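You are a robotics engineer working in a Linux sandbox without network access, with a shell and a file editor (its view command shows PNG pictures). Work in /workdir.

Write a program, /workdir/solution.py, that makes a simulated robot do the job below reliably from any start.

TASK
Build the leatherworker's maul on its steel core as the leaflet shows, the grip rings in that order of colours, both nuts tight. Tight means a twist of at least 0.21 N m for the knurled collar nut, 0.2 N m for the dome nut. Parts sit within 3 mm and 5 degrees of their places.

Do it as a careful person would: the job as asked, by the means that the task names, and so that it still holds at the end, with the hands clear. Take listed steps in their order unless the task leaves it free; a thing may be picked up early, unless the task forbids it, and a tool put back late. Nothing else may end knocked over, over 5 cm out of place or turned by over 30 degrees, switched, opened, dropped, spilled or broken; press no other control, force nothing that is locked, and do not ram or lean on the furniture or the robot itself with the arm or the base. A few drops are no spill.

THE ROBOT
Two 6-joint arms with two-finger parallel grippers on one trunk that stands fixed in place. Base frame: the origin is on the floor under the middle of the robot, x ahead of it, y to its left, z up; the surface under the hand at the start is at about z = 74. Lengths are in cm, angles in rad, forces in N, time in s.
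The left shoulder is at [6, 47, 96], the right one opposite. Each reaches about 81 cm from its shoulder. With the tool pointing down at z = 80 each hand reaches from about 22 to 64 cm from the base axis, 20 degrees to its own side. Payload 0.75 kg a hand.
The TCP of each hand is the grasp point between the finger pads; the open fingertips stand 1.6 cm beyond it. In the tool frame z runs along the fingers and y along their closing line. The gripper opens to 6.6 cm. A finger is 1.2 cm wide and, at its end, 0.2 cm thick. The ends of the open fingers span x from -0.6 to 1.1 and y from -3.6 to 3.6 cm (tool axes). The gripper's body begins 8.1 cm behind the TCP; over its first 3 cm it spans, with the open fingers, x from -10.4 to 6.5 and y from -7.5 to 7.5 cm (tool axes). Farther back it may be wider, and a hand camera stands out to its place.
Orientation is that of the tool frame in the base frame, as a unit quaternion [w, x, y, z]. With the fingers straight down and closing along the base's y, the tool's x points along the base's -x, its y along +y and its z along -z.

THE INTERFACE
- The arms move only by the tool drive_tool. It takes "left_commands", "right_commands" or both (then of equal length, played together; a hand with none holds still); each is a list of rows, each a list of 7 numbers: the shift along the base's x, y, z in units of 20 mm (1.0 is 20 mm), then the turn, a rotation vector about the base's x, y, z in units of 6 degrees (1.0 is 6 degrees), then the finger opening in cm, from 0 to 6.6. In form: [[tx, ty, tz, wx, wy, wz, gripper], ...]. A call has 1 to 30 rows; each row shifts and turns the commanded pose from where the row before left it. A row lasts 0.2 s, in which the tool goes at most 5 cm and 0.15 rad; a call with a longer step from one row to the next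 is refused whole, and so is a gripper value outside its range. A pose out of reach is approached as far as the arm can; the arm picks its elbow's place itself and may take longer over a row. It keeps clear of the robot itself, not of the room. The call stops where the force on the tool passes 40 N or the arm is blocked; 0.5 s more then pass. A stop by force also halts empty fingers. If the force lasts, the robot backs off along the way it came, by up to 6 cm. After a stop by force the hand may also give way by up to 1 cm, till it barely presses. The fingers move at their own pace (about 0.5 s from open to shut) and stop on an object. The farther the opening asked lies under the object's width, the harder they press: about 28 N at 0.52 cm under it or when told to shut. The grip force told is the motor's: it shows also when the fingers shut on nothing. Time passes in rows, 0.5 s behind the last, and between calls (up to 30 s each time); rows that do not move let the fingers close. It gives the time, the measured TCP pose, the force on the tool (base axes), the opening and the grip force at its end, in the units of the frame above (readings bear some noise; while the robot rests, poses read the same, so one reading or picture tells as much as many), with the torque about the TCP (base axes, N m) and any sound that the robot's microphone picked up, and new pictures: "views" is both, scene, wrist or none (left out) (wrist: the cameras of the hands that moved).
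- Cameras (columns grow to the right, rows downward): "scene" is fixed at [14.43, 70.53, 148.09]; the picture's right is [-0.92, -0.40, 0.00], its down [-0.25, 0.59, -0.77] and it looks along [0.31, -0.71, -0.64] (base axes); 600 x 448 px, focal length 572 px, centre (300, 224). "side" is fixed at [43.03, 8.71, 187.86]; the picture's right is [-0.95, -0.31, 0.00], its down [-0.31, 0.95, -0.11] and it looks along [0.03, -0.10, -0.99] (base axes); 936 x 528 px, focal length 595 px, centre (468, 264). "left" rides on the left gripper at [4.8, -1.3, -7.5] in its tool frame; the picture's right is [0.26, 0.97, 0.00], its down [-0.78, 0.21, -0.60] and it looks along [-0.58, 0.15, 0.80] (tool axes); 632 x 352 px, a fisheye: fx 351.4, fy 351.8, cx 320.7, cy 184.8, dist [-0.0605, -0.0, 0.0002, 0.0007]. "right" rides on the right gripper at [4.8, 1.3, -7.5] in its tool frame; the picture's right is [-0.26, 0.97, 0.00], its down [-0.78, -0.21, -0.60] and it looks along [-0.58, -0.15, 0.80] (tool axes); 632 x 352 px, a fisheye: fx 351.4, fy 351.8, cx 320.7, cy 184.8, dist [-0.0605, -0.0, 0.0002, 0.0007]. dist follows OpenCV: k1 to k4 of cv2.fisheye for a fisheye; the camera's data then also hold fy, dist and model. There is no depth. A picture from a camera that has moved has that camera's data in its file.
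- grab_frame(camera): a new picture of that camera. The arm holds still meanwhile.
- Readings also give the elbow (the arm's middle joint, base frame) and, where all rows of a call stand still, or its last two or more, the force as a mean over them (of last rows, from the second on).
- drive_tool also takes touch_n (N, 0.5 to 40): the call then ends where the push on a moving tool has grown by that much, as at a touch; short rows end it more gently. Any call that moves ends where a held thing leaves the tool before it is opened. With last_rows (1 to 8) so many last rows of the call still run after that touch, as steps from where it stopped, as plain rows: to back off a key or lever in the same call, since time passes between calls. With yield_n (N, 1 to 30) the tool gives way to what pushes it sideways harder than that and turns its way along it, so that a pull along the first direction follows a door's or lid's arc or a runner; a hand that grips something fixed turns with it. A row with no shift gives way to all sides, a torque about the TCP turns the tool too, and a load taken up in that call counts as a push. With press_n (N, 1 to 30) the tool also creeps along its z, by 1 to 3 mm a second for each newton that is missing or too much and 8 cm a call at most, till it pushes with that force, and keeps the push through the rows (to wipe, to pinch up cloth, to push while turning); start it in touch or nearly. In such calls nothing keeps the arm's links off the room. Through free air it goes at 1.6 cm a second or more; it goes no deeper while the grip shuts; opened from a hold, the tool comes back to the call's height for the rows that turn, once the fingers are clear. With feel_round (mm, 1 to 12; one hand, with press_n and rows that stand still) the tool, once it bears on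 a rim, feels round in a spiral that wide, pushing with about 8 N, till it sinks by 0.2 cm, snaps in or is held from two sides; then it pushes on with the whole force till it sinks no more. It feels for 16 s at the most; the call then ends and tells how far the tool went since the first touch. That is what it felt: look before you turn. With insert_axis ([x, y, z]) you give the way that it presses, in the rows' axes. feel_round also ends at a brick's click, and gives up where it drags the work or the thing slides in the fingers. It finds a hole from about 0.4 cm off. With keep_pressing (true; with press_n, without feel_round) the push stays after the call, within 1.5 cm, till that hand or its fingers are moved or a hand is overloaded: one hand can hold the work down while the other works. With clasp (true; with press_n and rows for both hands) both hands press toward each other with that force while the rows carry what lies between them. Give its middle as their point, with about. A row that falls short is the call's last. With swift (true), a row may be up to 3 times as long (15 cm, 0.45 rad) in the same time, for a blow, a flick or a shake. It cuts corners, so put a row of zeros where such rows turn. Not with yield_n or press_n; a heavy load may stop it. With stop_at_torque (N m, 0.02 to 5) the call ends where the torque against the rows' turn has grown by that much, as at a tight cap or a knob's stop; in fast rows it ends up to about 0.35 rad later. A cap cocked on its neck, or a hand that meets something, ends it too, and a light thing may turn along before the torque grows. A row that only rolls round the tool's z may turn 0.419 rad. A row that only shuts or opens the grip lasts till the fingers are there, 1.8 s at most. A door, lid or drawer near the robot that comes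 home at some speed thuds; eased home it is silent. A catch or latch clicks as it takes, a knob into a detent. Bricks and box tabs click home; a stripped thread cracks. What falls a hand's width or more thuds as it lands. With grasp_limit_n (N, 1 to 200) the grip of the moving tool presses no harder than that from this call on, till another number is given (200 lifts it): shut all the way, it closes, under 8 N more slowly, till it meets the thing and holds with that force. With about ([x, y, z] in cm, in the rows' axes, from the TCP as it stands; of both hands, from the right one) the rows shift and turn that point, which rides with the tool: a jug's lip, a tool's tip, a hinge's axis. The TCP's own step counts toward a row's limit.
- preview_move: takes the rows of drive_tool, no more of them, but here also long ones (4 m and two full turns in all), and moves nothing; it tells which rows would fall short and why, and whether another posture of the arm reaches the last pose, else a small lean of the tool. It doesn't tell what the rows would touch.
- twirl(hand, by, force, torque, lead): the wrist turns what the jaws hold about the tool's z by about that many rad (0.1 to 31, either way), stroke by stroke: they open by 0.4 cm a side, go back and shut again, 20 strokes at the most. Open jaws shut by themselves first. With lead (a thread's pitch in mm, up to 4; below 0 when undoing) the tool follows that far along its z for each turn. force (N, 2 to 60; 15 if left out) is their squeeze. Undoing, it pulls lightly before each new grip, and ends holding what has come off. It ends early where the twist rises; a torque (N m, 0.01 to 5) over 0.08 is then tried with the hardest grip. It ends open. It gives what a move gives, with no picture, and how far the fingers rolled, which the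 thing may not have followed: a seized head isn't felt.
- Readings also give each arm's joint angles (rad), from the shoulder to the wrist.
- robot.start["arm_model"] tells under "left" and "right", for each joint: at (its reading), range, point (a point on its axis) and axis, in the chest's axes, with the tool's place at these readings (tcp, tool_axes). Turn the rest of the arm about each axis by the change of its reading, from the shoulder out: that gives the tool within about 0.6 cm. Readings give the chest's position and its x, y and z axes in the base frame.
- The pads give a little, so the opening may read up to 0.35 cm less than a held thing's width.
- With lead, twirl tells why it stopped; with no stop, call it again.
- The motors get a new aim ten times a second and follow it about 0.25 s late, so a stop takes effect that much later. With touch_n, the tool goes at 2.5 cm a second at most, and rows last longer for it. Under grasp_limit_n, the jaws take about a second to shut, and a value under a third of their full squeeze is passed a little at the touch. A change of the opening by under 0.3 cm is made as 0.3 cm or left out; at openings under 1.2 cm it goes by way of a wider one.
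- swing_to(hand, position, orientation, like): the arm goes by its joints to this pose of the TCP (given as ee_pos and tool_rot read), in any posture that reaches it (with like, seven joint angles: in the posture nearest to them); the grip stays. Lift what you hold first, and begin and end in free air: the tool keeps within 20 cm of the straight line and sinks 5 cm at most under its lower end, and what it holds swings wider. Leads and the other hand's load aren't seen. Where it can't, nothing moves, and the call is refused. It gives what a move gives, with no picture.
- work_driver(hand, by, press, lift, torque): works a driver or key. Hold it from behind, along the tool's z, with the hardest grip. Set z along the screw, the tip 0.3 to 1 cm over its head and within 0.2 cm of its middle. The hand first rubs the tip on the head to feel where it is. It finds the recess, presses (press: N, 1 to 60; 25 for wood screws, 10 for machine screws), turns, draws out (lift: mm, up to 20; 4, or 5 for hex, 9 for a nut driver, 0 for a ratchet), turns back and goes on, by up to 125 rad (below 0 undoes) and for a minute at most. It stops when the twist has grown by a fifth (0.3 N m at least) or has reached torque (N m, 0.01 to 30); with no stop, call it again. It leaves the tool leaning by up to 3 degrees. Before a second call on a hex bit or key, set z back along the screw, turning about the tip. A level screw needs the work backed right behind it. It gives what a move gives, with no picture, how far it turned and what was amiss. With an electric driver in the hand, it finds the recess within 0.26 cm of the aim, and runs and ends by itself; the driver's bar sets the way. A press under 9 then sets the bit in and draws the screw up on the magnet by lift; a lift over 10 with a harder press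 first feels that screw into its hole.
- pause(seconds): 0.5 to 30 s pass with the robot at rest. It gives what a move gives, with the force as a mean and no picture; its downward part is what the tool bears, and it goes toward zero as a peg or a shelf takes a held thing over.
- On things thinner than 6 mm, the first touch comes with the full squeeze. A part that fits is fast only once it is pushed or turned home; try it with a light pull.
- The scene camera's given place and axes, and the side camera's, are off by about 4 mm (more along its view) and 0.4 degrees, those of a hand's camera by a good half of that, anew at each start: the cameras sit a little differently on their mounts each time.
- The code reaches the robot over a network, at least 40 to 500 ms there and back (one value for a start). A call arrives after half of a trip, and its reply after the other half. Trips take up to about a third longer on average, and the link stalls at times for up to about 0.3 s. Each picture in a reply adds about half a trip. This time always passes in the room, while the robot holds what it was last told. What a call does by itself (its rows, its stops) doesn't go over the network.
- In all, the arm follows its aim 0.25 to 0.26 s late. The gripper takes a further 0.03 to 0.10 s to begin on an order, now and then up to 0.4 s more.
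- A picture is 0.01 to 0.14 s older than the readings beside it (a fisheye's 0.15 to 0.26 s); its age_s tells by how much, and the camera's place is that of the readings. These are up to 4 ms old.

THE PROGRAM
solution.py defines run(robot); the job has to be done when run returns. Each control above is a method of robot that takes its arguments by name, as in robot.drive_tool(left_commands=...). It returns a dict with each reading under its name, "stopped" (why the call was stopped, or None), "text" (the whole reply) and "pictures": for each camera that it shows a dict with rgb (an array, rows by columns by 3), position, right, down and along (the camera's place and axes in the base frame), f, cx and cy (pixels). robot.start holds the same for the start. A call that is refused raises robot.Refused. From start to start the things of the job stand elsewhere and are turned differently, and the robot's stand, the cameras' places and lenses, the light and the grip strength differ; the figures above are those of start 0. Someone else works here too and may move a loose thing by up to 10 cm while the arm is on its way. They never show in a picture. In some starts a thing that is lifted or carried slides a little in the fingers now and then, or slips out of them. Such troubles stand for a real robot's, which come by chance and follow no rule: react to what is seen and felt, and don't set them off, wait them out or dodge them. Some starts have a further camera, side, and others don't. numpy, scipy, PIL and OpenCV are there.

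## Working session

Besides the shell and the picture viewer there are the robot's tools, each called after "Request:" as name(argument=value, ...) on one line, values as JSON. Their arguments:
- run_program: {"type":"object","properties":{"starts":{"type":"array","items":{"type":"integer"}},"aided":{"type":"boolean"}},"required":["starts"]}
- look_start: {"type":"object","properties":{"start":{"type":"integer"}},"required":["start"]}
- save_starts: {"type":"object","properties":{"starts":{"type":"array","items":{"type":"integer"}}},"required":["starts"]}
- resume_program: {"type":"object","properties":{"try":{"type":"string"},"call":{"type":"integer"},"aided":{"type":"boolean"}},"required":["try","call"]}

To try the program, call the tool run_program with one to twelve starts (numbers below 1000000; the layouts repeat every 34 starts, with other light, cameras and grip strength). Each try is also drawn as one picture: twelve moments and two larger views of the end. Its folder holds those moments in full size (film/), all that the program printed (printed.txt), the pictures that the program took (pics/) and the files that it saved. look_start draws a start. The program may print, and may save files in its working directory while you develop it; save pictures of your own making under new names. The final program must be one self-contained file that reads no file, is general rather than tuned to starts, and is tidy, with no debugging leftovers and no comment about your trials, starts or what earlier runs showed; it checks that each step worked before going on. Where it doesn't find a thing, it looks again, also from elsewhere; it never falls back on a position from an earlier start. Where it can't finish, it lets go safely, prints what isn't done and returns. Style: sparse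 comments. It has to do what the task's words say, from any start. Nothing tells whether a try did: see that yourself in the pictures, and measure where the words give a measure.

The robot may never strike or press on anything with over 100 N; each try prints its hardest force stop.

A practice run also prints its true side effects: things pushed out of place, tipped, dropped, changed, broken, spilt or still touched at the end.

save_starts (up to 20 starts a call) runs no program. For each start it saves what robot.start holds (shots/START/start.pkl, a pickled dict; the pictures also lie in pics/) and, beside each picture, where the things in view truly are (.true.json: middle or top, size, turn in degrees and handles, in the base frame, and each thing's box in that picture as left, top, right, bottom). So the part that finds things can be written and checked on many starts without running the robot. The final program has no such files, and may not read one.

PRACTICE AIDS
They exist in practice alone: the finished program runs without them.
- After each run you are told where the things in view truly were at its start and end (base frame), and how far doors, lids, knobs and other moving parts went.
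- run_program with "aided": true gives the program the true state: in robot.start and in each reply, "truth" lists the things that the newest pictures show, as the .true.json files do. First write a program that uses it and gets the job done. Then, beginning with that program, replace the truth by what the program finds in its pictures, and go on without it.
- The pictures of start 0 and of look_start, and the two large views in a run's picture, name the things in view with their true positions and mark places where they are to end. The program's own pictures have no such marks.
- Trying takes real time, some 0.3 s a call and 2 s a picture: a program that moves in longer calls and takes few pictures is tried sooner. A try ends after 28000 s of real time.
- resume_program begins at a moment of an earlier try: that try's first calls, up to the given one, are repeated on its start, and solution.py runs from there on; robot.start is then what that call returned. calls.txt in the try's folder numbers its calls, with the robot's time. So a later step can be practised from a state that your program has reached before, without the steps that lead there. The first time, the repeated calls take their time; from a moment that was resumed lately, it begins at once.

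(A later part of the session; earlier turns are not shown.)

Request:
run_program(starts=[0,4,16,22,26,9])

```text
start 0: the program ran to its end; ended at 142 s after 77 calls; force stops 0; side effects: none; picture: runs/006_start0/film.png
truly, at the start (base frame, cm): maul head middle [61.4, 9.3, 78.5], turned -111.0 degrees; head plate middle [52.8, 9.4, 75.6], turned 115.0 degrees; leather grip ring middle [43.4, 0.8, 75.7], turned 146.0 degrees; leather grip ring middle [39.4, 27.6, 75.7], turned -46.0 degrees; leather grip ring middle [42.4, -5.4, 75.7], turned -6.0 degrees; leather grip ring middle [56.9, 31.8, 75.7], turned 120.0 degrees; leather grip ring middle [42.9, 16.1, 75.7], turned -43.0 degrees; leather grip ring middle [50.7, -18.2, 75.7], turned 13.0 degrees; leather grip ring middle [32.3, 13.4, 74.5], turned 107.0 degrees; leather grip ring middle [57.8, -1.4, 75.7], turned 136.0 degrees; leather grip ring middle [46.7, 29.4, 75.7], turned -125.0 degrees; brass pommel middle [38.5, -17.1, 75.3], turned -30.0 degrees; knurled collar nut middle [47.1, -26.5, 75.9], turned 38.0 degrees; dome nut middle [71.2, -34.2, 75.0], turned -18.0 degrees; maul core middle [51.0, -3.5, 86.0], turned -90.0 degrees; maul board middle [53.0, -3.5, 74.9], turned -90.0 degrees
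truly, at the end (base frame, cm): maul head middle [61.4, 9.3, 78.5], turned -111.0 degrees; head plate middle [52.8, 9.4, 75.6], turned 115.0 degrees; leather grip ring middle [43.4, 0.8, 75.7], turned 146.0 degrees; leather grip ring middle [39.4, 27.6, 75.7], turned -46.0 degrees; leather grip ring middle [42.4, -5.4, 75.7], turned -6.0 degrees; leather grip ring middle [56.9, 31.8, 75.7], turned 120.0 degrees; leather grip ring middle [42.9, 16.1, 75.7], turned -43.0 degrees; leather grip ring middle [50.7, -18.2, 75.7], turned 13.0 degrees; leather grip ring middle [32.3, 13.4, 74.5], turned 107.0 degrees; leather grip ring middle [57.8, -1.4, 75.7], turned 136.0 degrees; leather grip ring middle [46.7, 29.4, 75.7], turned -125.0 degrees; brass pommel middle [38.5, -17.1, 75.3], turned -30.0 degrees; knurled collar nut middle [47.1, -26.5, 75.9], turned 38.0 degrees; dome nut middle [71.2, -34.2, 75.0], turned -18.0 degrees; balm tin middle [42.5, 64.6, 74.8], turned -85.0 degrees; duster middle [54.5, 48.6, 75.9], its own corners [[48.0, 41.7, 74.2], [44.4, 50.0, 75.1], [61.9, 48.8, 74.1], [58.1, 40.1, 74.1]], 24% lying open
truly, parts that move: brown mailer right inner wall turns from 90 (shut) to 0 (open) degrees: 0 at the start, 0 to 0 on the way, 0 at the end
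left err [ 0.02 -0.22 -0.11] [  2.  -1.   5. -13. -11.   4.] None
left err [-0.05  0.03  0.04] [ 1.  1. -2.  1.  3. -3.] None
left err [-0.09  0.06 -0.07] [  1.  -6.  14.  -2. -12.   3.] None
left err [ 0.1  -0.12  0.07] [-1.  4. -6. -0. -3. -2.] None
left err [0.3  0.   0.29] [  5.   7. -17.  -0.   9.   4.] None
left err [ 0.08 -0.02  0.24] [ 3. -3. -4. -3.  0.  4.] None
left err [0.06 0.07 0.03] [ 1.  0.  0.  4.  1. -5.] None
left err [-0.07 -0.03  0.07] [-1. -3.  1. -4.  0. -3.] None
[3.5 9.7 7.9 3.  4.1 3.8 1.3 3.5 1.7]
right err [ 0.    0.22 -0.15] [ 1.  6.  2.  9. -6.  3.] None
right err [-0.18  0.04 -0.09] [ 4.  0.  5. -5.  2.  7.] None
right err [-0.15  0.19  0.02] [ 3.  0.  3.  5. -0.  3.] None
right err [0.02 0.11 0.04] [ 1.  1.  1.  3. -6. -3.] None
right err [-0.03  0.13  0.03] [ 2. -0.  2.  0. -8.  5.] None
right err [ 0.16 -0.03  0.03] [-6.  2. -3.  3.  0. -9.] None
right err [0.04 0.02 0.03] [-2.  2. -4.  4.  1. -7.] None
right err [-0.08  0.    0.07] [ 1. -3.  1.  2.  0.  0.] None
[2.8 8.4 5.4 2.5 2.7 2.9 1.3 3.7 1.5]
settle [-0.02  0.05  0.14] True [ 0.    0.03 -0.02] 4
settle [-0.05  0.1   0.16] True [ 0.04 -0.    0.1 ] 5
settle [ 0.05 -0.02  0.3 ] True [ 0.02 -0.03  0.1 ] 6
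settle [-0.03 -0.03  0.15] True [-0.03 -0.03  0.15] 0
settle [ 0.04 -0.16 -0.16] True [0.   0.01 0.02] 4
settle [-0.16 -0.1   0.16] True [-0.04  0.01 -0.11] 3
settle [0.03 0.03 0.07] True [0.03 0.03 0.07] 0
settle [-0.1   0.15  0.05] True [ 0.02 -0.01  0.04] 8
settle [-0.14 -0.16  0.21] True [ 0.03 -0.   -0.11] 3
settle [-0.02 -0.    0.05] True [-0.02 -0.    0.05] 0
settle [ 0.15 -0.05  0.14] True [-0.02  0.02 -0.12] 2
settle [0.08 0.05 0.16] False [ 0.07 -0.04 -0.08] 9

start 4: the program ran to its end; ended at 154 s after 92 calls; force stops 0; side effects: none; picture: runs/006_start4/film.png
truly, at the start (base frame, cm): maul head middle [33.5, -12.6, 76.8], turned 85.0 degrees; head plate middle [43.1, 8.5, 75.6], turned 29.0 degrees; leather grip ring middle [61.2, -5.7, 75.7], turned 65.0 degrees; leather grip ring middle [55.2, 16.7, 75.7], turned 7.0 degrees; leather grip ring middle [67.9, -28.3, 75.3], turned -28.0 degrees; leather grip ring middle [44.9, 31.5, 75.7], turned -17.0 degrees; leather grip ring middle [59.1, 35.0, 75.5], turned 82.0 degrees; leather grip ring middle [59.7, -26.3, 75.7], turned -120.0 degrees; leather grip ring middle [55.0, 27.4, 75.7], turned 16.0 degrees; leather grip ring middle [53.9, -25.1, 75.7], turned -56.0 degrees; leather grip ring middle [44.6, 18.7, 75.7], turned 101.0 degrees; brass pommel middle [49.6, -12.9, 75.6], turned 158.0 degrees; knurled collar nut middle [39.3, -27.7, 75.9], turned 90.0 degrees; dome nut middle [39.3, -3.2, 76.2], turned -15.0 degrees; maul core middle [51.0, -3.5, 86.0], turned -90.0 degrees; maul board middle [53.0, -3.5, 74.9], turned -90.0 degrees
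truly, at the end (base frame, cm): maul head middle [33.5, -12.6, 76.8], turned 85.0 degrees; head plate middle [43.1, 8.5, 75.6], turned 29.0 degrees; leather grip ring middle [61.2, -5.7, 75.7], turned 65.0 degrees; leather grip ring middle [55.2, 16.7, 75.7], turned 7.0 degrees; leather grip ring middle [67.9, -28.3, 75.3], turned -28.0 degrees; leather grip ring middle [44.9, 31.5, 75.7], turned -17.0 degrees; leather grip ring middle [59.1, 35.0, 75.5], turned 82.0 degrees; leather grip ring middle [59.7, -26.3, 75.7], turned -120.0 degrees; leather grip ring middle [55.0, 27.4, 75.7], turned 16.0 degrees; leather grip ring middle [53.9, -25.1, 75.7], turned -56.0 degrees; leather grip ring middle [44.6, 18.7, 75.7], turned 101.0 degrees; brass pommel middle [49.6, -12.9, 75.6], turned 158.0 degrees; knurled collar nut middle [39.3, -27.7, 75.9], turned 90.0 degrees; dome nut middle [39.3, -3.2, 76.2], turned -15.0 degrees; balm tin middle [42.5, 64.6, 74.8], turned -85.0 degrees; duster middle [54.5, 48.6, 75.9], its own corners [[48.0, 41.7, 74.2], [44.4, 50.0, 75.1], [61.9, 48.8, 74.1], [58.1, 40.1, 74.1]], 24% lying open
truly, parts that move: brown mailer right inner wall turns from 90 (shut) to 0 (open) degrees: 0 at the start, 0 to 0 on the way, 0 at the end
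left err [-0.11 -0.04 -0.01] [-1. -2.  4. -4. -0.  4.] None
left err [ 0.19 -0.01  0.34] [  1.   1. -15.  -0.   7.   0.] None
left err [-0.14  0.02 -0.03] [ 1. -4.  7. -3. -3.  1.] None
left err [-0.12  0.11  0.16] [-2. -6.  4.  6. -1. -0.] None
left err [-0.2   0.03 -0.03] [-6. -6. 11.  3. -6. -3.] None
left err [ 0.11 -0.1  -0.16] [-2. 12. -8.  4.  3.  2.] None
left err [0.06 0.04 0.04] [ 1.  2. -4.  3.  4.  4.] None
left err [ 0.12 -0.06  0.09] [-1.  3. -4.  1. -2.  2.] None
[ 2.2 10.9  7.1  3.   2.8  4.1  1.5  3.1  2.2]
right err [-0.1   0.09  0.12] [ 5. -8.  2.  2. -2. 10.] None
right err [-0.08 -0.18 -0.14] [-2.  0.  5. -3. -4.  1.] None
right err [0.01 0.09 0.05] [ 1.  1. -2.  2. -0.  1.] None
right err [ 0.06 -0.09  0.23] [-1. -3. -3.  0.  1. -5.] None
right err [-0.02 -0.05  0.16] [-0. -2.  2. -2. -1.  7.] None
right err [-0.07  0.11  0.02] [ 4.  4. -4.  1.  0.  5.] None
right err [ 0.    0.03 -0.07] [ 3.  2.  1. -4. -5.  5.] None
right err [0.01 0.13 0.11] [ 3.  1. -4. -0.  2.  5.] None
[ 3.1 12.7  7.1  2.3  4.5  2.7  1.3  3.6  1.7]
settle [-0.02 -0.15  0.09] True [-0.02  0.04  0.13] 4
settle [ 0.07 -0.18 -0.01] True [0.01 0.01 0.04] 8
settle [-0.02  0.06  0.06] True [ 0.03 -0.02  0.07] 5
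settle [ 0.05 -0.14  0.05] True [ 0.02 -0.02  0.04] 5
settle [-0.04 -0.08 -0.05] True [-0.02  0.02 -0.02] 3
settle [ 0.11 -0.09  0.16] True [-0.02  0.01  0.  ] 6
settle [-0.02 -0.19  0.02] True [ 0.01 -0.01 -0.06] 3
settle [-0.02  0.01  0.  ] True [-0.02  0.01  0.  ] 0
settle [ 0.05  0.01 -0.21] True [-0.03  0.02 -0.01] 4
settle [-0.06 -0.    0.08] True [0.04 0.02 0.09] 6
settle [-0.07 -0.05 -0.33] False [-0.1   0.05  0.02] 8
settle [-0.02  0.05  0.29] True [ 0.03 -0.03 -0.11] 4

start 16: the program ran to its end; ended at 158 s after 89 calls; force stops 0; side effects: none; picture: runs/006_start16/film.png
truly, at the start (base frame, cm): maul head middle [61.8, 6.2, 78.5], turned 65.0 degrees; head plate middle [38.2, 11.0, 75.3], turned 163.0 degrees; leather grip ring middle [58.9, -28.2, 75.7], turned -139.0 degrees; leather grip ring middle [43.2, 26.2, 75.7], turned 180.0 degrees; leather grip ring middle [39.1, -10.4, 75.7], turned 127.0 degrees; leather grip ring middle [42.1, 17.5, 75.7], turned 5.0 degrees; leather grip ring middle [42.4, 32.2, 75.7], turned 35.0 degrees; leather grip ring middle [46.0, -32.9, 75.7], turned 120.0 degrees; leather grip ring middle [53.9, 32.8, 75.7], turned 160.0 degrees; leather grip ring middle [65.0, -26.1, 75.7], turned 28.0 degrees; leather grip ring middle [32.6, 27.6, 74.5], turned 111.0 degrees; brass pommel middle [52.5, -23.9, 75.6], turned -159.0 degrees; knurled collar nut middle [37.4, 4.1, 75.6], turned 88.0 degrees; dome nut middle [42.3, -22.5, 76.2], turned 25.0 degrees; maul core middle [51.0, -3.5, 86.0], turned -90.0 degrees; duster middle [54.5, 48.6, 75.9], its own corners [[48.0, 41.7, 74.2], [44.4, 50.0, 75.1], [61.9, 48.8, 74.1], [58.1, 40.1, 74.1]], 24% lying open
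truly, at the end (base frame, cm): maul head middle [61.8, 6.2, 78.5], turned 65.0 degrees; head plate middle [38.2, 11.0, 75.3], turned 163.0 degrees; leather grip ring middle [58.9, -28.2, 75.7], turned -139.0 degrees; leather grip ring middle [43.2, 26.2, 75.7], turned 180.0 degrees; leather grip ring middle [39.1, -10.4, 75.7], turned 127.0 degrees; leather grip ring middle [42.1, 17.5, 75.7], turned 5.0 degrees; leather grip ring middle [42.4, 32.2, 75.7], turned 35.0 degrees; leather grip ring middle [46.0, -32.9, 75.7], turned 120.0 degrees; leather grip ring middle [53.9, 32.8, 75.7], turned 160.0 degrees; leather grip ring middle [65.0, -26.1, 75.7], turned 28.0 degrees; leather grip ring middle [32.6, 27.6, 74.5], turned 111.0 degrees; brass pommel middle [52.5, -23.9, 75.6], turned -159.0 degrees; knurled collar nut middle [37.4, 4.1, 75.6], turned 88.0 degrees; dome nut middle [42.3, -22.5, 76.2], turned 25.0 degrees; balm tin middle [42.5, 64.6, 74.8], turned -85.0 degrees; brown mailer right inner wall middle [42.7, 74.2, 74.1], turned to 0.0 degrees (shut 90.0, open 0.0)
truly, parts that move: brown mailer right inner wall turns from 90 (shut) to 0 (open) degrees: 0 at the start, 0 to 0 on the way, 0 at the end
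left err [ 0.14 -0.19 -0.14] [-5. 12. -2. -2. -6. -7.] None
left err [-0.03 -0.1  -0.09] [ 2.  0.  4. -7. -4.  0.] None
left err [-0.11 -0.14  0.63] [ -4.   0. -18.   3.  21. -10.] None
left err [-0.24  0.1  -0.01] [ 1. -1.  4. -5.  4.  1.] None
left err [-0.02 -0.07  0.16] [-2.  1. -5. -0.  1. -0.] None
left err [ 0.14 -0.07 -0.22] [  1.  11.  -3.   2.  -6. -10.] None
left err [-0.12  0.06  0.14] [-3. -5.  3.  4.  1. -2.] None
left err [-0.03  0.17 -0.02] [ 10.  -1.   3. -11.  -2.  14.] None
[1.  7.3 7.5 2.4 5.  1.8 1.6 3.6 2.2]
right err [-0.25  0.09 -0.06] [12. -4.  5. -3.  3.  9.] None
right err [-0.03 -0.2  -0.09] [ -2.  -7.  11.  -5. -14.  -6.] None
right err [0.38 0.05 0.24] [ -3.   8. -19.   3.  -0.   1.] None
right err [-0.37 -0.25  0.38] [ -1. -10.   6.   3.  11.   0.] None
right err [0.   0.52 0.27] [  6.  10. -24.   0.   2.   9.] None
right err [ 0.06 -0.27 -0.05] [-5. -3.  6. -2.  0. -6.] None
right err [-0.1   0.04  0.1 ] [ 1. -4.  1.  1. -3.  2.] None
right err [-0.18 -0.01  0.03] [ 3. -3.  1. -0.  5.  5.] None
[ 2.5 10.9 10.6  2.1  6.2  1.1  1.   3.   2.5]
settle [-0.01  0.1   0.02] True [ 0.01  0.04 -0.  ] 8
settle [-0.14  0.15 -0.16] True [-0.01 -0.02  0.08] 2
settle [0.02 0.08 0.25] False [-0.06  0.12  0.13] 9
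settle [-0.08 -0.11 -0.1 ] False [ 0.21 -0.07  0.09] 9
settle [ 0.07 -0.2  -0.04] True [ 0.03 -0.02 -0.04] 2
settle [ 0.05 -0.11  0.01] True [-0.03  0.03 -0.09] 4
settle [0.04 0.07 0.11] True [-0.01  0.02  0.05] 9
settle [-0.05 -0.04  0.03] True [0.01 0.03 0.03] 7
settle [-0.02 -0.08  0.18] True [ 0.04 -0.01  0.13] 3
settle [-0.07 -0.15  0.01] True [ 0.03  0.04 -0.14] 2
settle [-0.01 -0.02 -0.07] True [-0.01 -0.02 -0.07] 0
settle [-0.3   0.09  0.22] True [ 0.01 -0.04 -0.09] 3

start 22: the program ran to its end; ended at 169 s after 79 calls; force stops 0; side effects: none; picture: runs/006_start22/film.png
truly, at the start (base frame, cm): maul head middle [56.7, 9.7, 78.5], turned 110.0 degrees; head plate middle [38.7, -5.8, 75.5], turned 118.0 degrees; leather grip ring middle [59.4, 3.2, 75.7], turned 176.0 degrees; leather grip ring middle [37.5, 18.0, 75.1], turned 15.0 degrees; leather grip ring middle [46.4, -28.9, 75.7], turned 81.0 degrees; leather grip ring middle [54.9, 23.6, 75.7], turned 169.0 degrees; leather grip ring middle [57.0, 17.2, 75.7], turned -100.0 degrees; leather grip ring middle [50.0, -23.7, 75.7], turned 94.0 degrees; leather grip ring middle [59.8, 31.5, 75.7], turned 139.0 degrees; leather grip ring middle [41.2, -13.2, 75.7], turned -29.0 degrees; leather grip ring middle [51.6, 31.3, 75.7], turned -132.0 degrees; brass pommel middle [38.6, -19.2, 75.4], turned -44.0 degrees; knurled collar nut middle [59.6, -21.8, 75.9], turned 42.0 degrees; dome nut middle [71.3, -27.3, 75.0], turned 33.0 degrees; maul core middle [51.0, -3.5, 86.0], turned -90.0 degrees; maul board middle [53.0, -3.5, 74.9], turned -90.0 degrees
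truly, at the end (base frame, cm): maul head middle [56.7, 9.7, 78.5], turned 110.0 degrees; head plate middle [38.7, -5.8, 75.5], turned 118.0 degrees; leather grip ring middle [59.4, 3.2, 75.7], turned 176.0 degrees; leather grip ring middle [37.5, 18.0, 75.1], turned 15.0 degrees; leather grip ring middle [46.4, -28.9, 75.7], turned 81.0 degrees; leather grip ring middle [54.9, 23.6, 75.7], turned 169.0 degrees; leather grip ring middle [57.0, 17.2, 75.7], turned -100.0 degrees; leather grip ring middle [50.0, -23.7, 75.7], turned 94.0 degrees; leather grip ring middle [59.8, 31.5, 75.7], turned 139.0 degrees; leather grip ring middle [41.2, -13.2, 75.7], turned -29.0 degrees; leather grip ring middle [51.6, 31.3, 75.7], turned -132.0 degrees; brass pommel middle [38.6, -19.2, 75.4], turned -44.0 degrees; knurled collar nut middle [59.6, -21.8, 75.9], turned 42.0 degrees; dome nut middle [71.3, -27.3, 75.0], turned 33.0 degrees; balm tin middle [42.5, 64.6, 74.8], turned -85.0 degrees; brown mailer right inner wall middle [42.7, 74.2, 74.1], turned to 0.0 degrees (shut 90.0, open 0.0)
truly, parts that move: brown mailer right inner wall turns from 90 (shut) to 0 (open) degrees: 0 at the start, 0 to 0 on the way, 0 at the end
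left err [ 0.   -0.31  0.  ] [ -1.   1.  -0. -13.  -6.  -3.] None
left err [-0.05 -0.06 -0.05] [-1.  1.  2. -2. -0.  0.] None
left err [ 0.04 -0.06  0.11] [-1.  1. -6. -3.  2. -3.] None
left err [-0.01 -0.03  0.09] [-1.  1. -3. -1.  1.  5.] None
left err [ 0.01 -0.14  0.08] [ 0.  5. -8. -2.  1. -2.] None
left err [-0.06  0.    0.04] [ 0. -2.  1. -3. -4.  1.] None
left err [0.05 0.08 0.1 ] [ 2. -2.  1.  1. -1.  2.] None
left err [-0.03 -0.06  0.01] [-3.  4. -6.  1.  5. -5.] None
[ 2.9 10.1  9.1  3.5  4.6  3.3  1.2  3.4  1.9]
right err [-0.26  0.04  0.09] [ 3. -9.  4.  4.  3.  3.] None
right err [ 0.12 -0.12  0.07] [-4.  1. -3. -1. -2. -6.] None
right err [-0.03 -0.05  0.09] [ -1.  -6.   8.  -0. -12.   3.] None
right err [-0.09  0.01  0.2 ] [ 1. -5.  1.  3.  1. -1.] None
right err [0.03 0.08 0.04] [ 2.  1. -1. -3. -5.  3.] None
right err [-0.05 -0.03 -0.07] [ 2.  2.  3. -4. -2.  3.] None
right err [-0.1  -0.05  0.02] [ 3.  0.  1. -1.  2. -0.] None
right err [-0.17  0.06  0.07] [ 6. -3.  0. -3.  4. 12.] None
[ 3.1 12.3  7.   2.2  3.3  3.9  1.3  3.3  1.8]
settle [-0.1   0.18  0.09] False [-0.04  0.06  0.09] 11
settle [ 0.02 -0.06  0.08] True [-0.01 -0.   -0.05] 1
settle [-0.05 -0.1   0.01] True [-0.01 -0.02 -0.06] 8
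settle [ 0.03 -0.11  0.12] True [-0.02 -0.02  0.02] 7
settle [ 0.01 -0.08 -0.01] True [-0.03  0.01 -0.05] 4
settle [-0.08  0.05  0.13] True [-0.03  0.03  0.12] 6
settle [-0.02 -0.14  0.2 ] True [-0.02 -0.01 -0.05] 2
settle [-0.09 -0.11  0.06] True [ 0.   -0.01  0.08] 7
settle [-0.03 -0.08  0.11] True [ 0.03 -0.01 -0.05] 1
settle [-0.07 -0.04  0.19] True [ 0.03 -0.   -0.05] 6
settle [ 0.05 -0.06 -0.02] True [-0.04 -0.01 -0.07] 1
settle [-0.1  -0.03  0.06] True [0.03 0.03 0.08] 6

start 26: the program ran to its end; ended at 160 s after 103 calls; force stops 0; side effects: none; picture: runs/006_start26/film.png
truly, at the start (base frame, cm): maul head middle [38.0, 4.6, 76.8], turned -88.0 degrees; head plate middle [47.4, -10.7, 75.6], turned -139.0 degrees; leather grip ring middle [52.0, -35.8, 75.7], turned -166.0 degrees; leather grip ring middle [53.3, 29.1, 75.7], turned -75.0 degrees; leather grip ring middle [60.1, -37.9, 75.7], turned 84.0 degrees; leather grip ring middle [56.8, 22.4, 75.7], turned 31.0 degrees; leather grip ring middle [43.4, 20.1, 75.4], turned -68.0 degrees; leather grip ring middle [71.6, -39.7, 75.7], turned -50.0 degrees; leather grip ring middle [62.7, 27.3, 75.7], turned -4.0 degrees; leather grip ring middle [63.7, -13.9, 75.7], turned -59.0 degrees; leather grip ring middle [58.0, 11.7, 75.7], turned 22.0 degrees; brass pommel middle [57.7, -24.5, 75.6], turned -67.0 degrees; knurled collar nut middle [54.5, -17.1, 75.9], turned -17.0 degrees; dome nut middle [64.5, -3.6, 76.2], turned 98.0 degrees; brown mailer right front ear middle [38.5, 78.6, 74.1], turned to -0.0 degrees (shut 90.0, open 0.0); brown mailer right wall top middle [47.7, 73.1, 74.1], turned to 0.0 degrees (shut 90.0, open 0.0)
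truly, at the end (base frame, cm): maul head middle [38.0, 4.6, 76.8], turned -88.0 degrees; head plate middle [47.4, -10.7, 75.6], turned -139.0 degrees; leather grip ring middle [52.0, -35.8, 75.7], turned -166.0 degrees; leather grip ring middle [53.3, 29.1, 75.7], turned -75.0 degrees; leather grip ring middle [60.1, -37.9, 75.7], turned 84.0 degrees; leather grip ring middle [56.8, 22.4, 75.7], turned 31.0 degrees; leather grip ring middle [43.4, 20.1, 75.4], turned -68.0 degrees; leather grip ring middle [71.6, -39.7, 75.7], turned -50.0 degrees; leather grip ring middle [62.7, 27.3, 75.7], turned -4.0 degrees; leather grip ring middle [63.7, -13.9, 75.7], turned -59.0 degrees; leather grip ring middle [58.0, 11.7, 75.7], turned 22.0 degrees; brass pommel middle [57.7, -24.5, 75.6], turned -67.0 degrees; knurled collar nut middle [54.5, -17.1, 75.9], turned -17.0 degrees; dome nut middle [64.5, -3.6, 76.2], turned 98.0 degrees; balm tin middle [47.5, 59.6, 74.8], turned -85.0 degrees; brown mailer right inner wall middle [47.7, 69.2, 74.1], turned to 0.0 degrees (shut 90.0, open 0.0)
truly, parts that move: brown mailer right front ear turns from 90 (shut) to 0 (open) degrees: -0 at the start, -0 to -0 on the way, -0 at the end; brown mailer right wall top turns from 90 (shut) to 0 (open) degrees: 0 at the start, 0 to 0 on the way, 0 at the end; brown mailer right inner wall turns from 90 (shut) to 0 (open) degrees: 0 at the start, 0 to 0 on the way, 0 at the end
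left err [0.   0.04 0.01] [ 4.  6. -3. -2.  5.  4.] None
left err [-0.26  0.06  0.22] [  1. -11.   7.  -0.  -0.  -5.] None
left err [ 0.05 -0.06 -0.13] [ 3.  3.  0. -7. -3. -1.] None
left err [-0.13  0.04  0.04] [-1. -3.  4. -3. -1. -0.] None
left err [ 0.17 -0.09  0.37] [  1.   3. -13.   3.   4.  -2.] None
left err [-0.07 -0.09  0.19] [-2.  0. -6. -3.  5.  2.] None
left err [-0.01 -0.01 -0.13] [-3.  5. -2.  8.  1. -7.] None
left err [-0.11  0.13 -0.03] [ 4. -4.  5. -4. -3.  5.] None
[2.9 7.8 9.5 2.2 5.2 4.2 1.5 3.1 2. ]
right err [-0.25  0.22 -0.05] [ 1. -4.  5. 15. -0. -2.] None
right err [-0.04  0.03 -0.22] [-1.  7.  0.  2.  2.  3.] None
right err [-0.08  0.08  0.11] [ 3.  5. -9. -2. 13.  6.] None
right err [0.1  0.06 0.11] [-3.  2. -5.  5. -1. -7.] None
right err [-0.07  0.02  0.08] [-1. -2.  4.  5. -5.  7.] None
right err [ 0.02  0.02 -0.11] [  2.   0.   4.  -2. -11.  -4.] None
right err [-0.06  0.18 -0.01] [ 5.  5. -6. -3.  1.  3.] None
right err [0.01 0.03 0.16] [ 3. -3. -2. -5.  0.  5.] None
[ 3.5 10.3  6.   3.8  3.5  4.1  1.3  3.7  2.2]
settle [-0.19  0.01  0.29] False [-0.07 -0.05  0.07] 8
settle [-0.29 -0.04 -0.08] True [ 0.01 -0.03  0.11] 5
settle [-0.04 -0.12  0.13] True [ 0.02 -0.02 -0.1 ] 3
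settle [ 0.1  -0.19  0.04] True [-0.02 -0.02 -0.08] 3
settle [ 0.06 -0.12  0.15] False [0.05 0.03 0.15] 8
settle [0.1  0.12 0.1 ] True [-0.02  0.03 -0.07] 5
settle [-0.19 -0.34 -0.22] True [-0.02  0.01  0.07] 5
settle [-0.12 -0.09 -0.21] True [ 0.01 -0.02 -0.06] 4
settle [-0.   -0.08  0.1 ] True [ 0.03 -0.02 -0.12] 4
settle [-0.1   0.1   0.02] False [ 0.04 -0.05  0.02] 8
settle [-0.24 -0.19 -0.25] True [-0.   -0.05  0.09] 6
settle [0.08 0.01 0.07] True [ 0.01 -0.03  0.07] 8

start 9: the program ran to its end; ended at 151 s after 77 calls; force stops 0; side effects: none; picture: runs/006_start9/film.png
truly, at the start (base frame, cm): maul head middle [60.4, -23.5, 78.5], turned 166.0 degrees; head plate middle [54.3, 4.4, 75.6], turned -73.0 degrees; leather grip ring middle [43.4, -25.4, 75.4], turned 87.0 degrees; leather grip ring middle [46.7, 22.2, 75.7], turned 163.0 degrees; leather grip ring middle [64.7, -41.2, 75.7], turned 120.0 degrees; leather grip ring middle [61.7, 25.0, 75.5], turned 20.0 degrees; leather grip ring middle [53.7, 19.4, 75.7], turned -93.0 degrees; leather grip ring middle [62.4, -9.6, 75.7], turned -170.0 degrees; leather grip ring middle [46.6, 16.5, 75.7], turned 163.0 degrees; leather grip ring middle [43.4, -17.9, 75.4], turned -178.0 degrees; leather grip ring middle [60.5, 7.0, 75.7], turned 94.0 degrees; brass pommel middle [71.1, -44.4, 75.6], turned -87.0 degrees; knurled collar nut middle [48.2, -22.1, 75.9], turned 2.0 degrees; dome nut middle [51.6, -31.3, 76.2], turned -146.0 degrees; maul core middle [56.0, -13.5, 86.0], turned -90.0 degrees; maul board middle [58.0, -13.5, 74.9], turned -90.0 degrees
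truly, at the end (base frame, cm): maul head middle [60.4, -23.5, 78.5], turned 166.0 degrees; head plate middle [54.3, 4.4, 75.6], turned -73.0 degrees; leather grip ring middle [43.4, -25.4, 75.4], turned 87.0 degrees; leather grip ring middle [46.7, 22.2, 75.7], turned 163.0 degrees; leather grip ring middle [64.7, -41.2, 75.7], turned 120.0 degrees; leather grip ring middle [61.7, 25.0, 75.5], turned 20.0 degrees; leather grip ring middle [53.7, 19.4, 75.7], turned -93.0 degrees; leather grip ring middle [62.4, -9.6, 75.7], turned -170.0 degrees; leather grip ring middle [46.6, 16.5, 75.7], turned 163.0 degrees; leather grip ring middle [43.4, -17.9, 75.4], turned -178.0 degrees; leather grip ring middle [60.5, 7.0, 75.7], turned 94.0 degrees; brass pommel middle [71.1, -44.4, 75.6], turned -87.0 degrees; knurled collar nut middle [48.2, -22.1, 75.9], turned 2.0 degrees; dome nut middle [51.6, -31.3, 76.2], turned -146.0 degrees; balm tin middle [47.5, 54.6, 74.8], turned -85.0 degrees; brown mailer right front ear middle [38.5, 73.6, 74.1], turned to -0.0 degrees (shut 90.0, open 0.0)
truly, parts that move: brown mailer right front ear turns from 90 (shut) to 0 (open) degrees: -0 at the start, -0 to -0 on the way, -0 at the end; brown mailer right inner wall turns from 90 (shut) to 0 (open) degrees: 0 at the start, 0 to 0 on the way, 0 at the end
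left err [-0.06 -0.4  -0.07] [ -5.  -2.   5. -15. -11.  -5.] None
left err [0.05 0.01 0.03] [ 1.  0.  0.  1. -4. -1.] None
left err [-0.01 -0.12  0.13] [-1.  0. -2. -2. -0.  3.] None
left err [-0.09 -0.02  0.06] [-1. -1.  2. -1. -1.  1.] None
left err [-0.11 -0.01  0.19] [ 0. -6.  4. -2. -5.  2.] None
left err [ 0.06 -0.03  0.08] [ 0.  4. -6.  2.  3. -1.] None
left err [-0.06  0.02  0.15] [-1.  0. -4. -1.  6.  0.] None
left err [-0.13 -0.1  -0.01] [-10.   3.  -2.  10.   4. -21.] None
[ 3.1 11.5  8.9  3.9  4.6  3.3  1.5  3.5  1.9]
right err [-0.07  0.29 -0.06] [-1.  1.  4. 15. -6.  0.] None
right err [-0.05  0.    0.16] [-2.  0. -3.  6.  5. -0.] None
right err [-0.01  0.04  0.14] [ 1. -2.  0. -2. -1.  1.] None
right err [-0.08  0.13  0.18] [ 6.  1. -6. -2.  2. -3.] None
right err [0.01 0.03 0.01] [ 2.  3. -3. -3.  1.  3.] None
right err [ 0.   -0.03  0.08] [-0. -2. -1. -2.  0.  1.] None
right err [-0.1   0.    0.05] [ 3.  0.  0. -3.  1.  2.] None
right err [-0.13  0.08  0.02] [ 4. -1.  1. -0. -2.  7.] None
[2.8 9.2 7.9 3.9 3.7 3.8 1.3 3.3 2.2]
settle [-0.07 -0.05  0.12] True [-0.03 -0.03 -0.08] 6
settle [-0.08 -0.09  0.08] True [ 0.01 -0.    0.14] 6
settle [-0.01 -0.07  0.09] True [-0.02 -0.03  0.07] 7
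settle [-0.14 -0.02 -0.11] True [-0.04 -0.02 -0.1 ] 5
settle [ 0.03 -0.    0.02] True [ 0.03 -0.    0.02] 0
settle [-0.09 -0.12 -0.04] True [-0.    0.01  0.06] 4
settle [-0.02 -0.    0.06] True [-0.02 -0.    0.06] 0
settle [-0.08 -0.05  0.06] True [ 0.02  0.04 -0.11] 4
settle [ 0.02 -0.09  0.04] True [-0.    0.05 -0.06] 1
settle [-0.04 -0.04 -0.01] True [-0.02  0.02  0.1 ] 8
settle [-0.04 -0.05 -0.01] True [ 0.01 -0.03  0.07] 5
settle [-0.16 -0.02  0.11] True [ 0.01  0.02 -0.11] 4
```

```bash
cd /workdir && ls -la . src tmp runs | head -120 && wc -l src/*.py
```

```text
.:
total 48
drwxr-xr-x  8 agent agent  4096 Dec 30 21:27 .
drwxr-xr-x 22 root  root   4096 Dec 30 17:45 ..
drwxr-xr-x  2 agent agent  4096 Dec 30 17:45 pics
drwxr-xr-x 12 agent agent  4096 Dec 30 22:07 runs
drwxr-xr-x 36 agent agent  4096 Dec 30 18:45 shots
-rw-r--r--  1 agent agent 13594 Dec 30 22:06 solution.py
drwxr-xr-x  2 agent agent  4096 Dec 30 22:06 src
drwxr-xr-x  3 agent agent  4096 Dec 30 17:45 start0
drwxr-xr-x  2 agent agent  4096 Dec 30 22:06 tmp

runs:
total 48
drwxr-xr-x 12 agent agent 4096 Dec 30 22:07 .
drwxr-xr-x  8 agent agent 4096 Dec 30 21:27 ..
drwxr-xr-x  4 agent agent 4096 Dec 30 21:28 003_start5
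drwxr-xr-x  4 agent agent 4096 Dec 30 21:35 004_start5
drwxr-xr-x  4 agent agent 4096 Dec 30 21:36 004_start7
drwxr-xr-x  4 agent agent 4096 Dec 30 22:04 005_start5
drwxr-xr-x  4 agent agent 4096 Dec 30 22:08 006_start0
drwxr-xr-x  4 agent agent 4096 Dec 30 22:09 006_start16
drwxr-xr-x  4 agent agent 4096 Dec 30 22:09 006_start22
drwxr-xr-x  4 agent agent 4096 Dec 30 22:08 006_start26
drwxr-xr-x  4 agent agent 4096 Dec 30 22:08 006_start4
drwxr-xr-x  4 agent agent 4096 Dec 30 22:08 006_start9

src:
total 36
drwxr-xr-x 2 agent agent 4096 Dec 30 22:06 .
drwxr-xr-x 8 agent agent 4096 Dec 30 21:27 ..
-rw-r--r-- 1 agent agent 8491 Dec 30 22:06 arm.py
-rw-r--r-- 1 agent agent 3553 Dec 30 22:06 kin.py
-rw-r--r-- 1 agent agent 9111 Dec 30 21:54 vis.py

tmp:
total 13972
drwxr-xr-x 2 agent agent    4096 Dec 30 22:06 .
drwxr-xr-x 8 agent agent    4096 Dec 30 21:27 ..
-rw-r--r-- 1 agent agent 1055064 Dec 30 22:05 a.png
-rw-r--r-- 1 agent agent     901 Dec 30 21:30 an1.py
-rw-r--r-- 1 agent agent     654 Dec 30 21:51 an2.py
-rw-r--r-- 1 agent agent    1681 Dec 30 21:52 an3.py
-rw-r--r-- 1 agent agent     379 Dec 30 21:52 an4.py
-rw-r--r-- 1 agent agent    2560 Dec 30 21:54 an5.py
-rw-r--r-- 1 agent agent    1409 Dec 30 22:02 an6.py
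-rw-r--r-- 1 agent agent     831 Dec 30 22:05 an7.py
-rw-r--r-- 1 agent agent    1538 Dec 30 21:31 base.py
-rw-r--r-- 1 agent agent    1826 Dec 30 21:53 col.py
-rw-r--r-- 1 agent agent    1336 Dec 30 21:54 dbg.py
-rw-r--r-- 1 agent agent    2625 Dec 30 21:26 exp1.py
-rw-r--r-- 1 agent agent    1085 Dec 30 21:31 exp2.py
-rw-r--r-- 1 agent agent    1425 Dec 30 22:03 exp3.py
-rw-r--r-- 1 agent agent    1550 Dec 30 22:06 exp4.py
-rw-r--r-- 1 agent agent     833 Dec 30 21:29 mont.py
-rw-r--r-- 1 agent agent  150875 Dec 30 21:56 pnp.pkl
-rw-r--r-- 1 agent agent    1923 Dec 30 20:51 pnp0.py
-rw-r--r-- 1 agent agent 2328153 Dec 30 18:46 scene0.png
-rw-r--r-- 1 agent agent 2253952 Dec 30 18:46 scene12.png
-rw-r--r-- 1 agent agent 2180982 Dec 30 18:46 scene18.png
-rw-r--r-- 1 agent agent 2360658 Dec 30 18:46 scene24.png
-rw-r--r-- 1 agent agent 1593387 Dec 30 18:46 scene30.png
-rw-r--r-- 1 agent agent 2282314 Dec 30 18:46 scene6.png
-rw-r--r-- 1 agent agent     693 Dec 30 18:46 sheet.py
-rw-r--r-- 1 agent agent    1554 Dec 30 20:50 tab.py
  185 src/arm.py
  108 src/kin.py
  171 src/vis.py
  464 total
```

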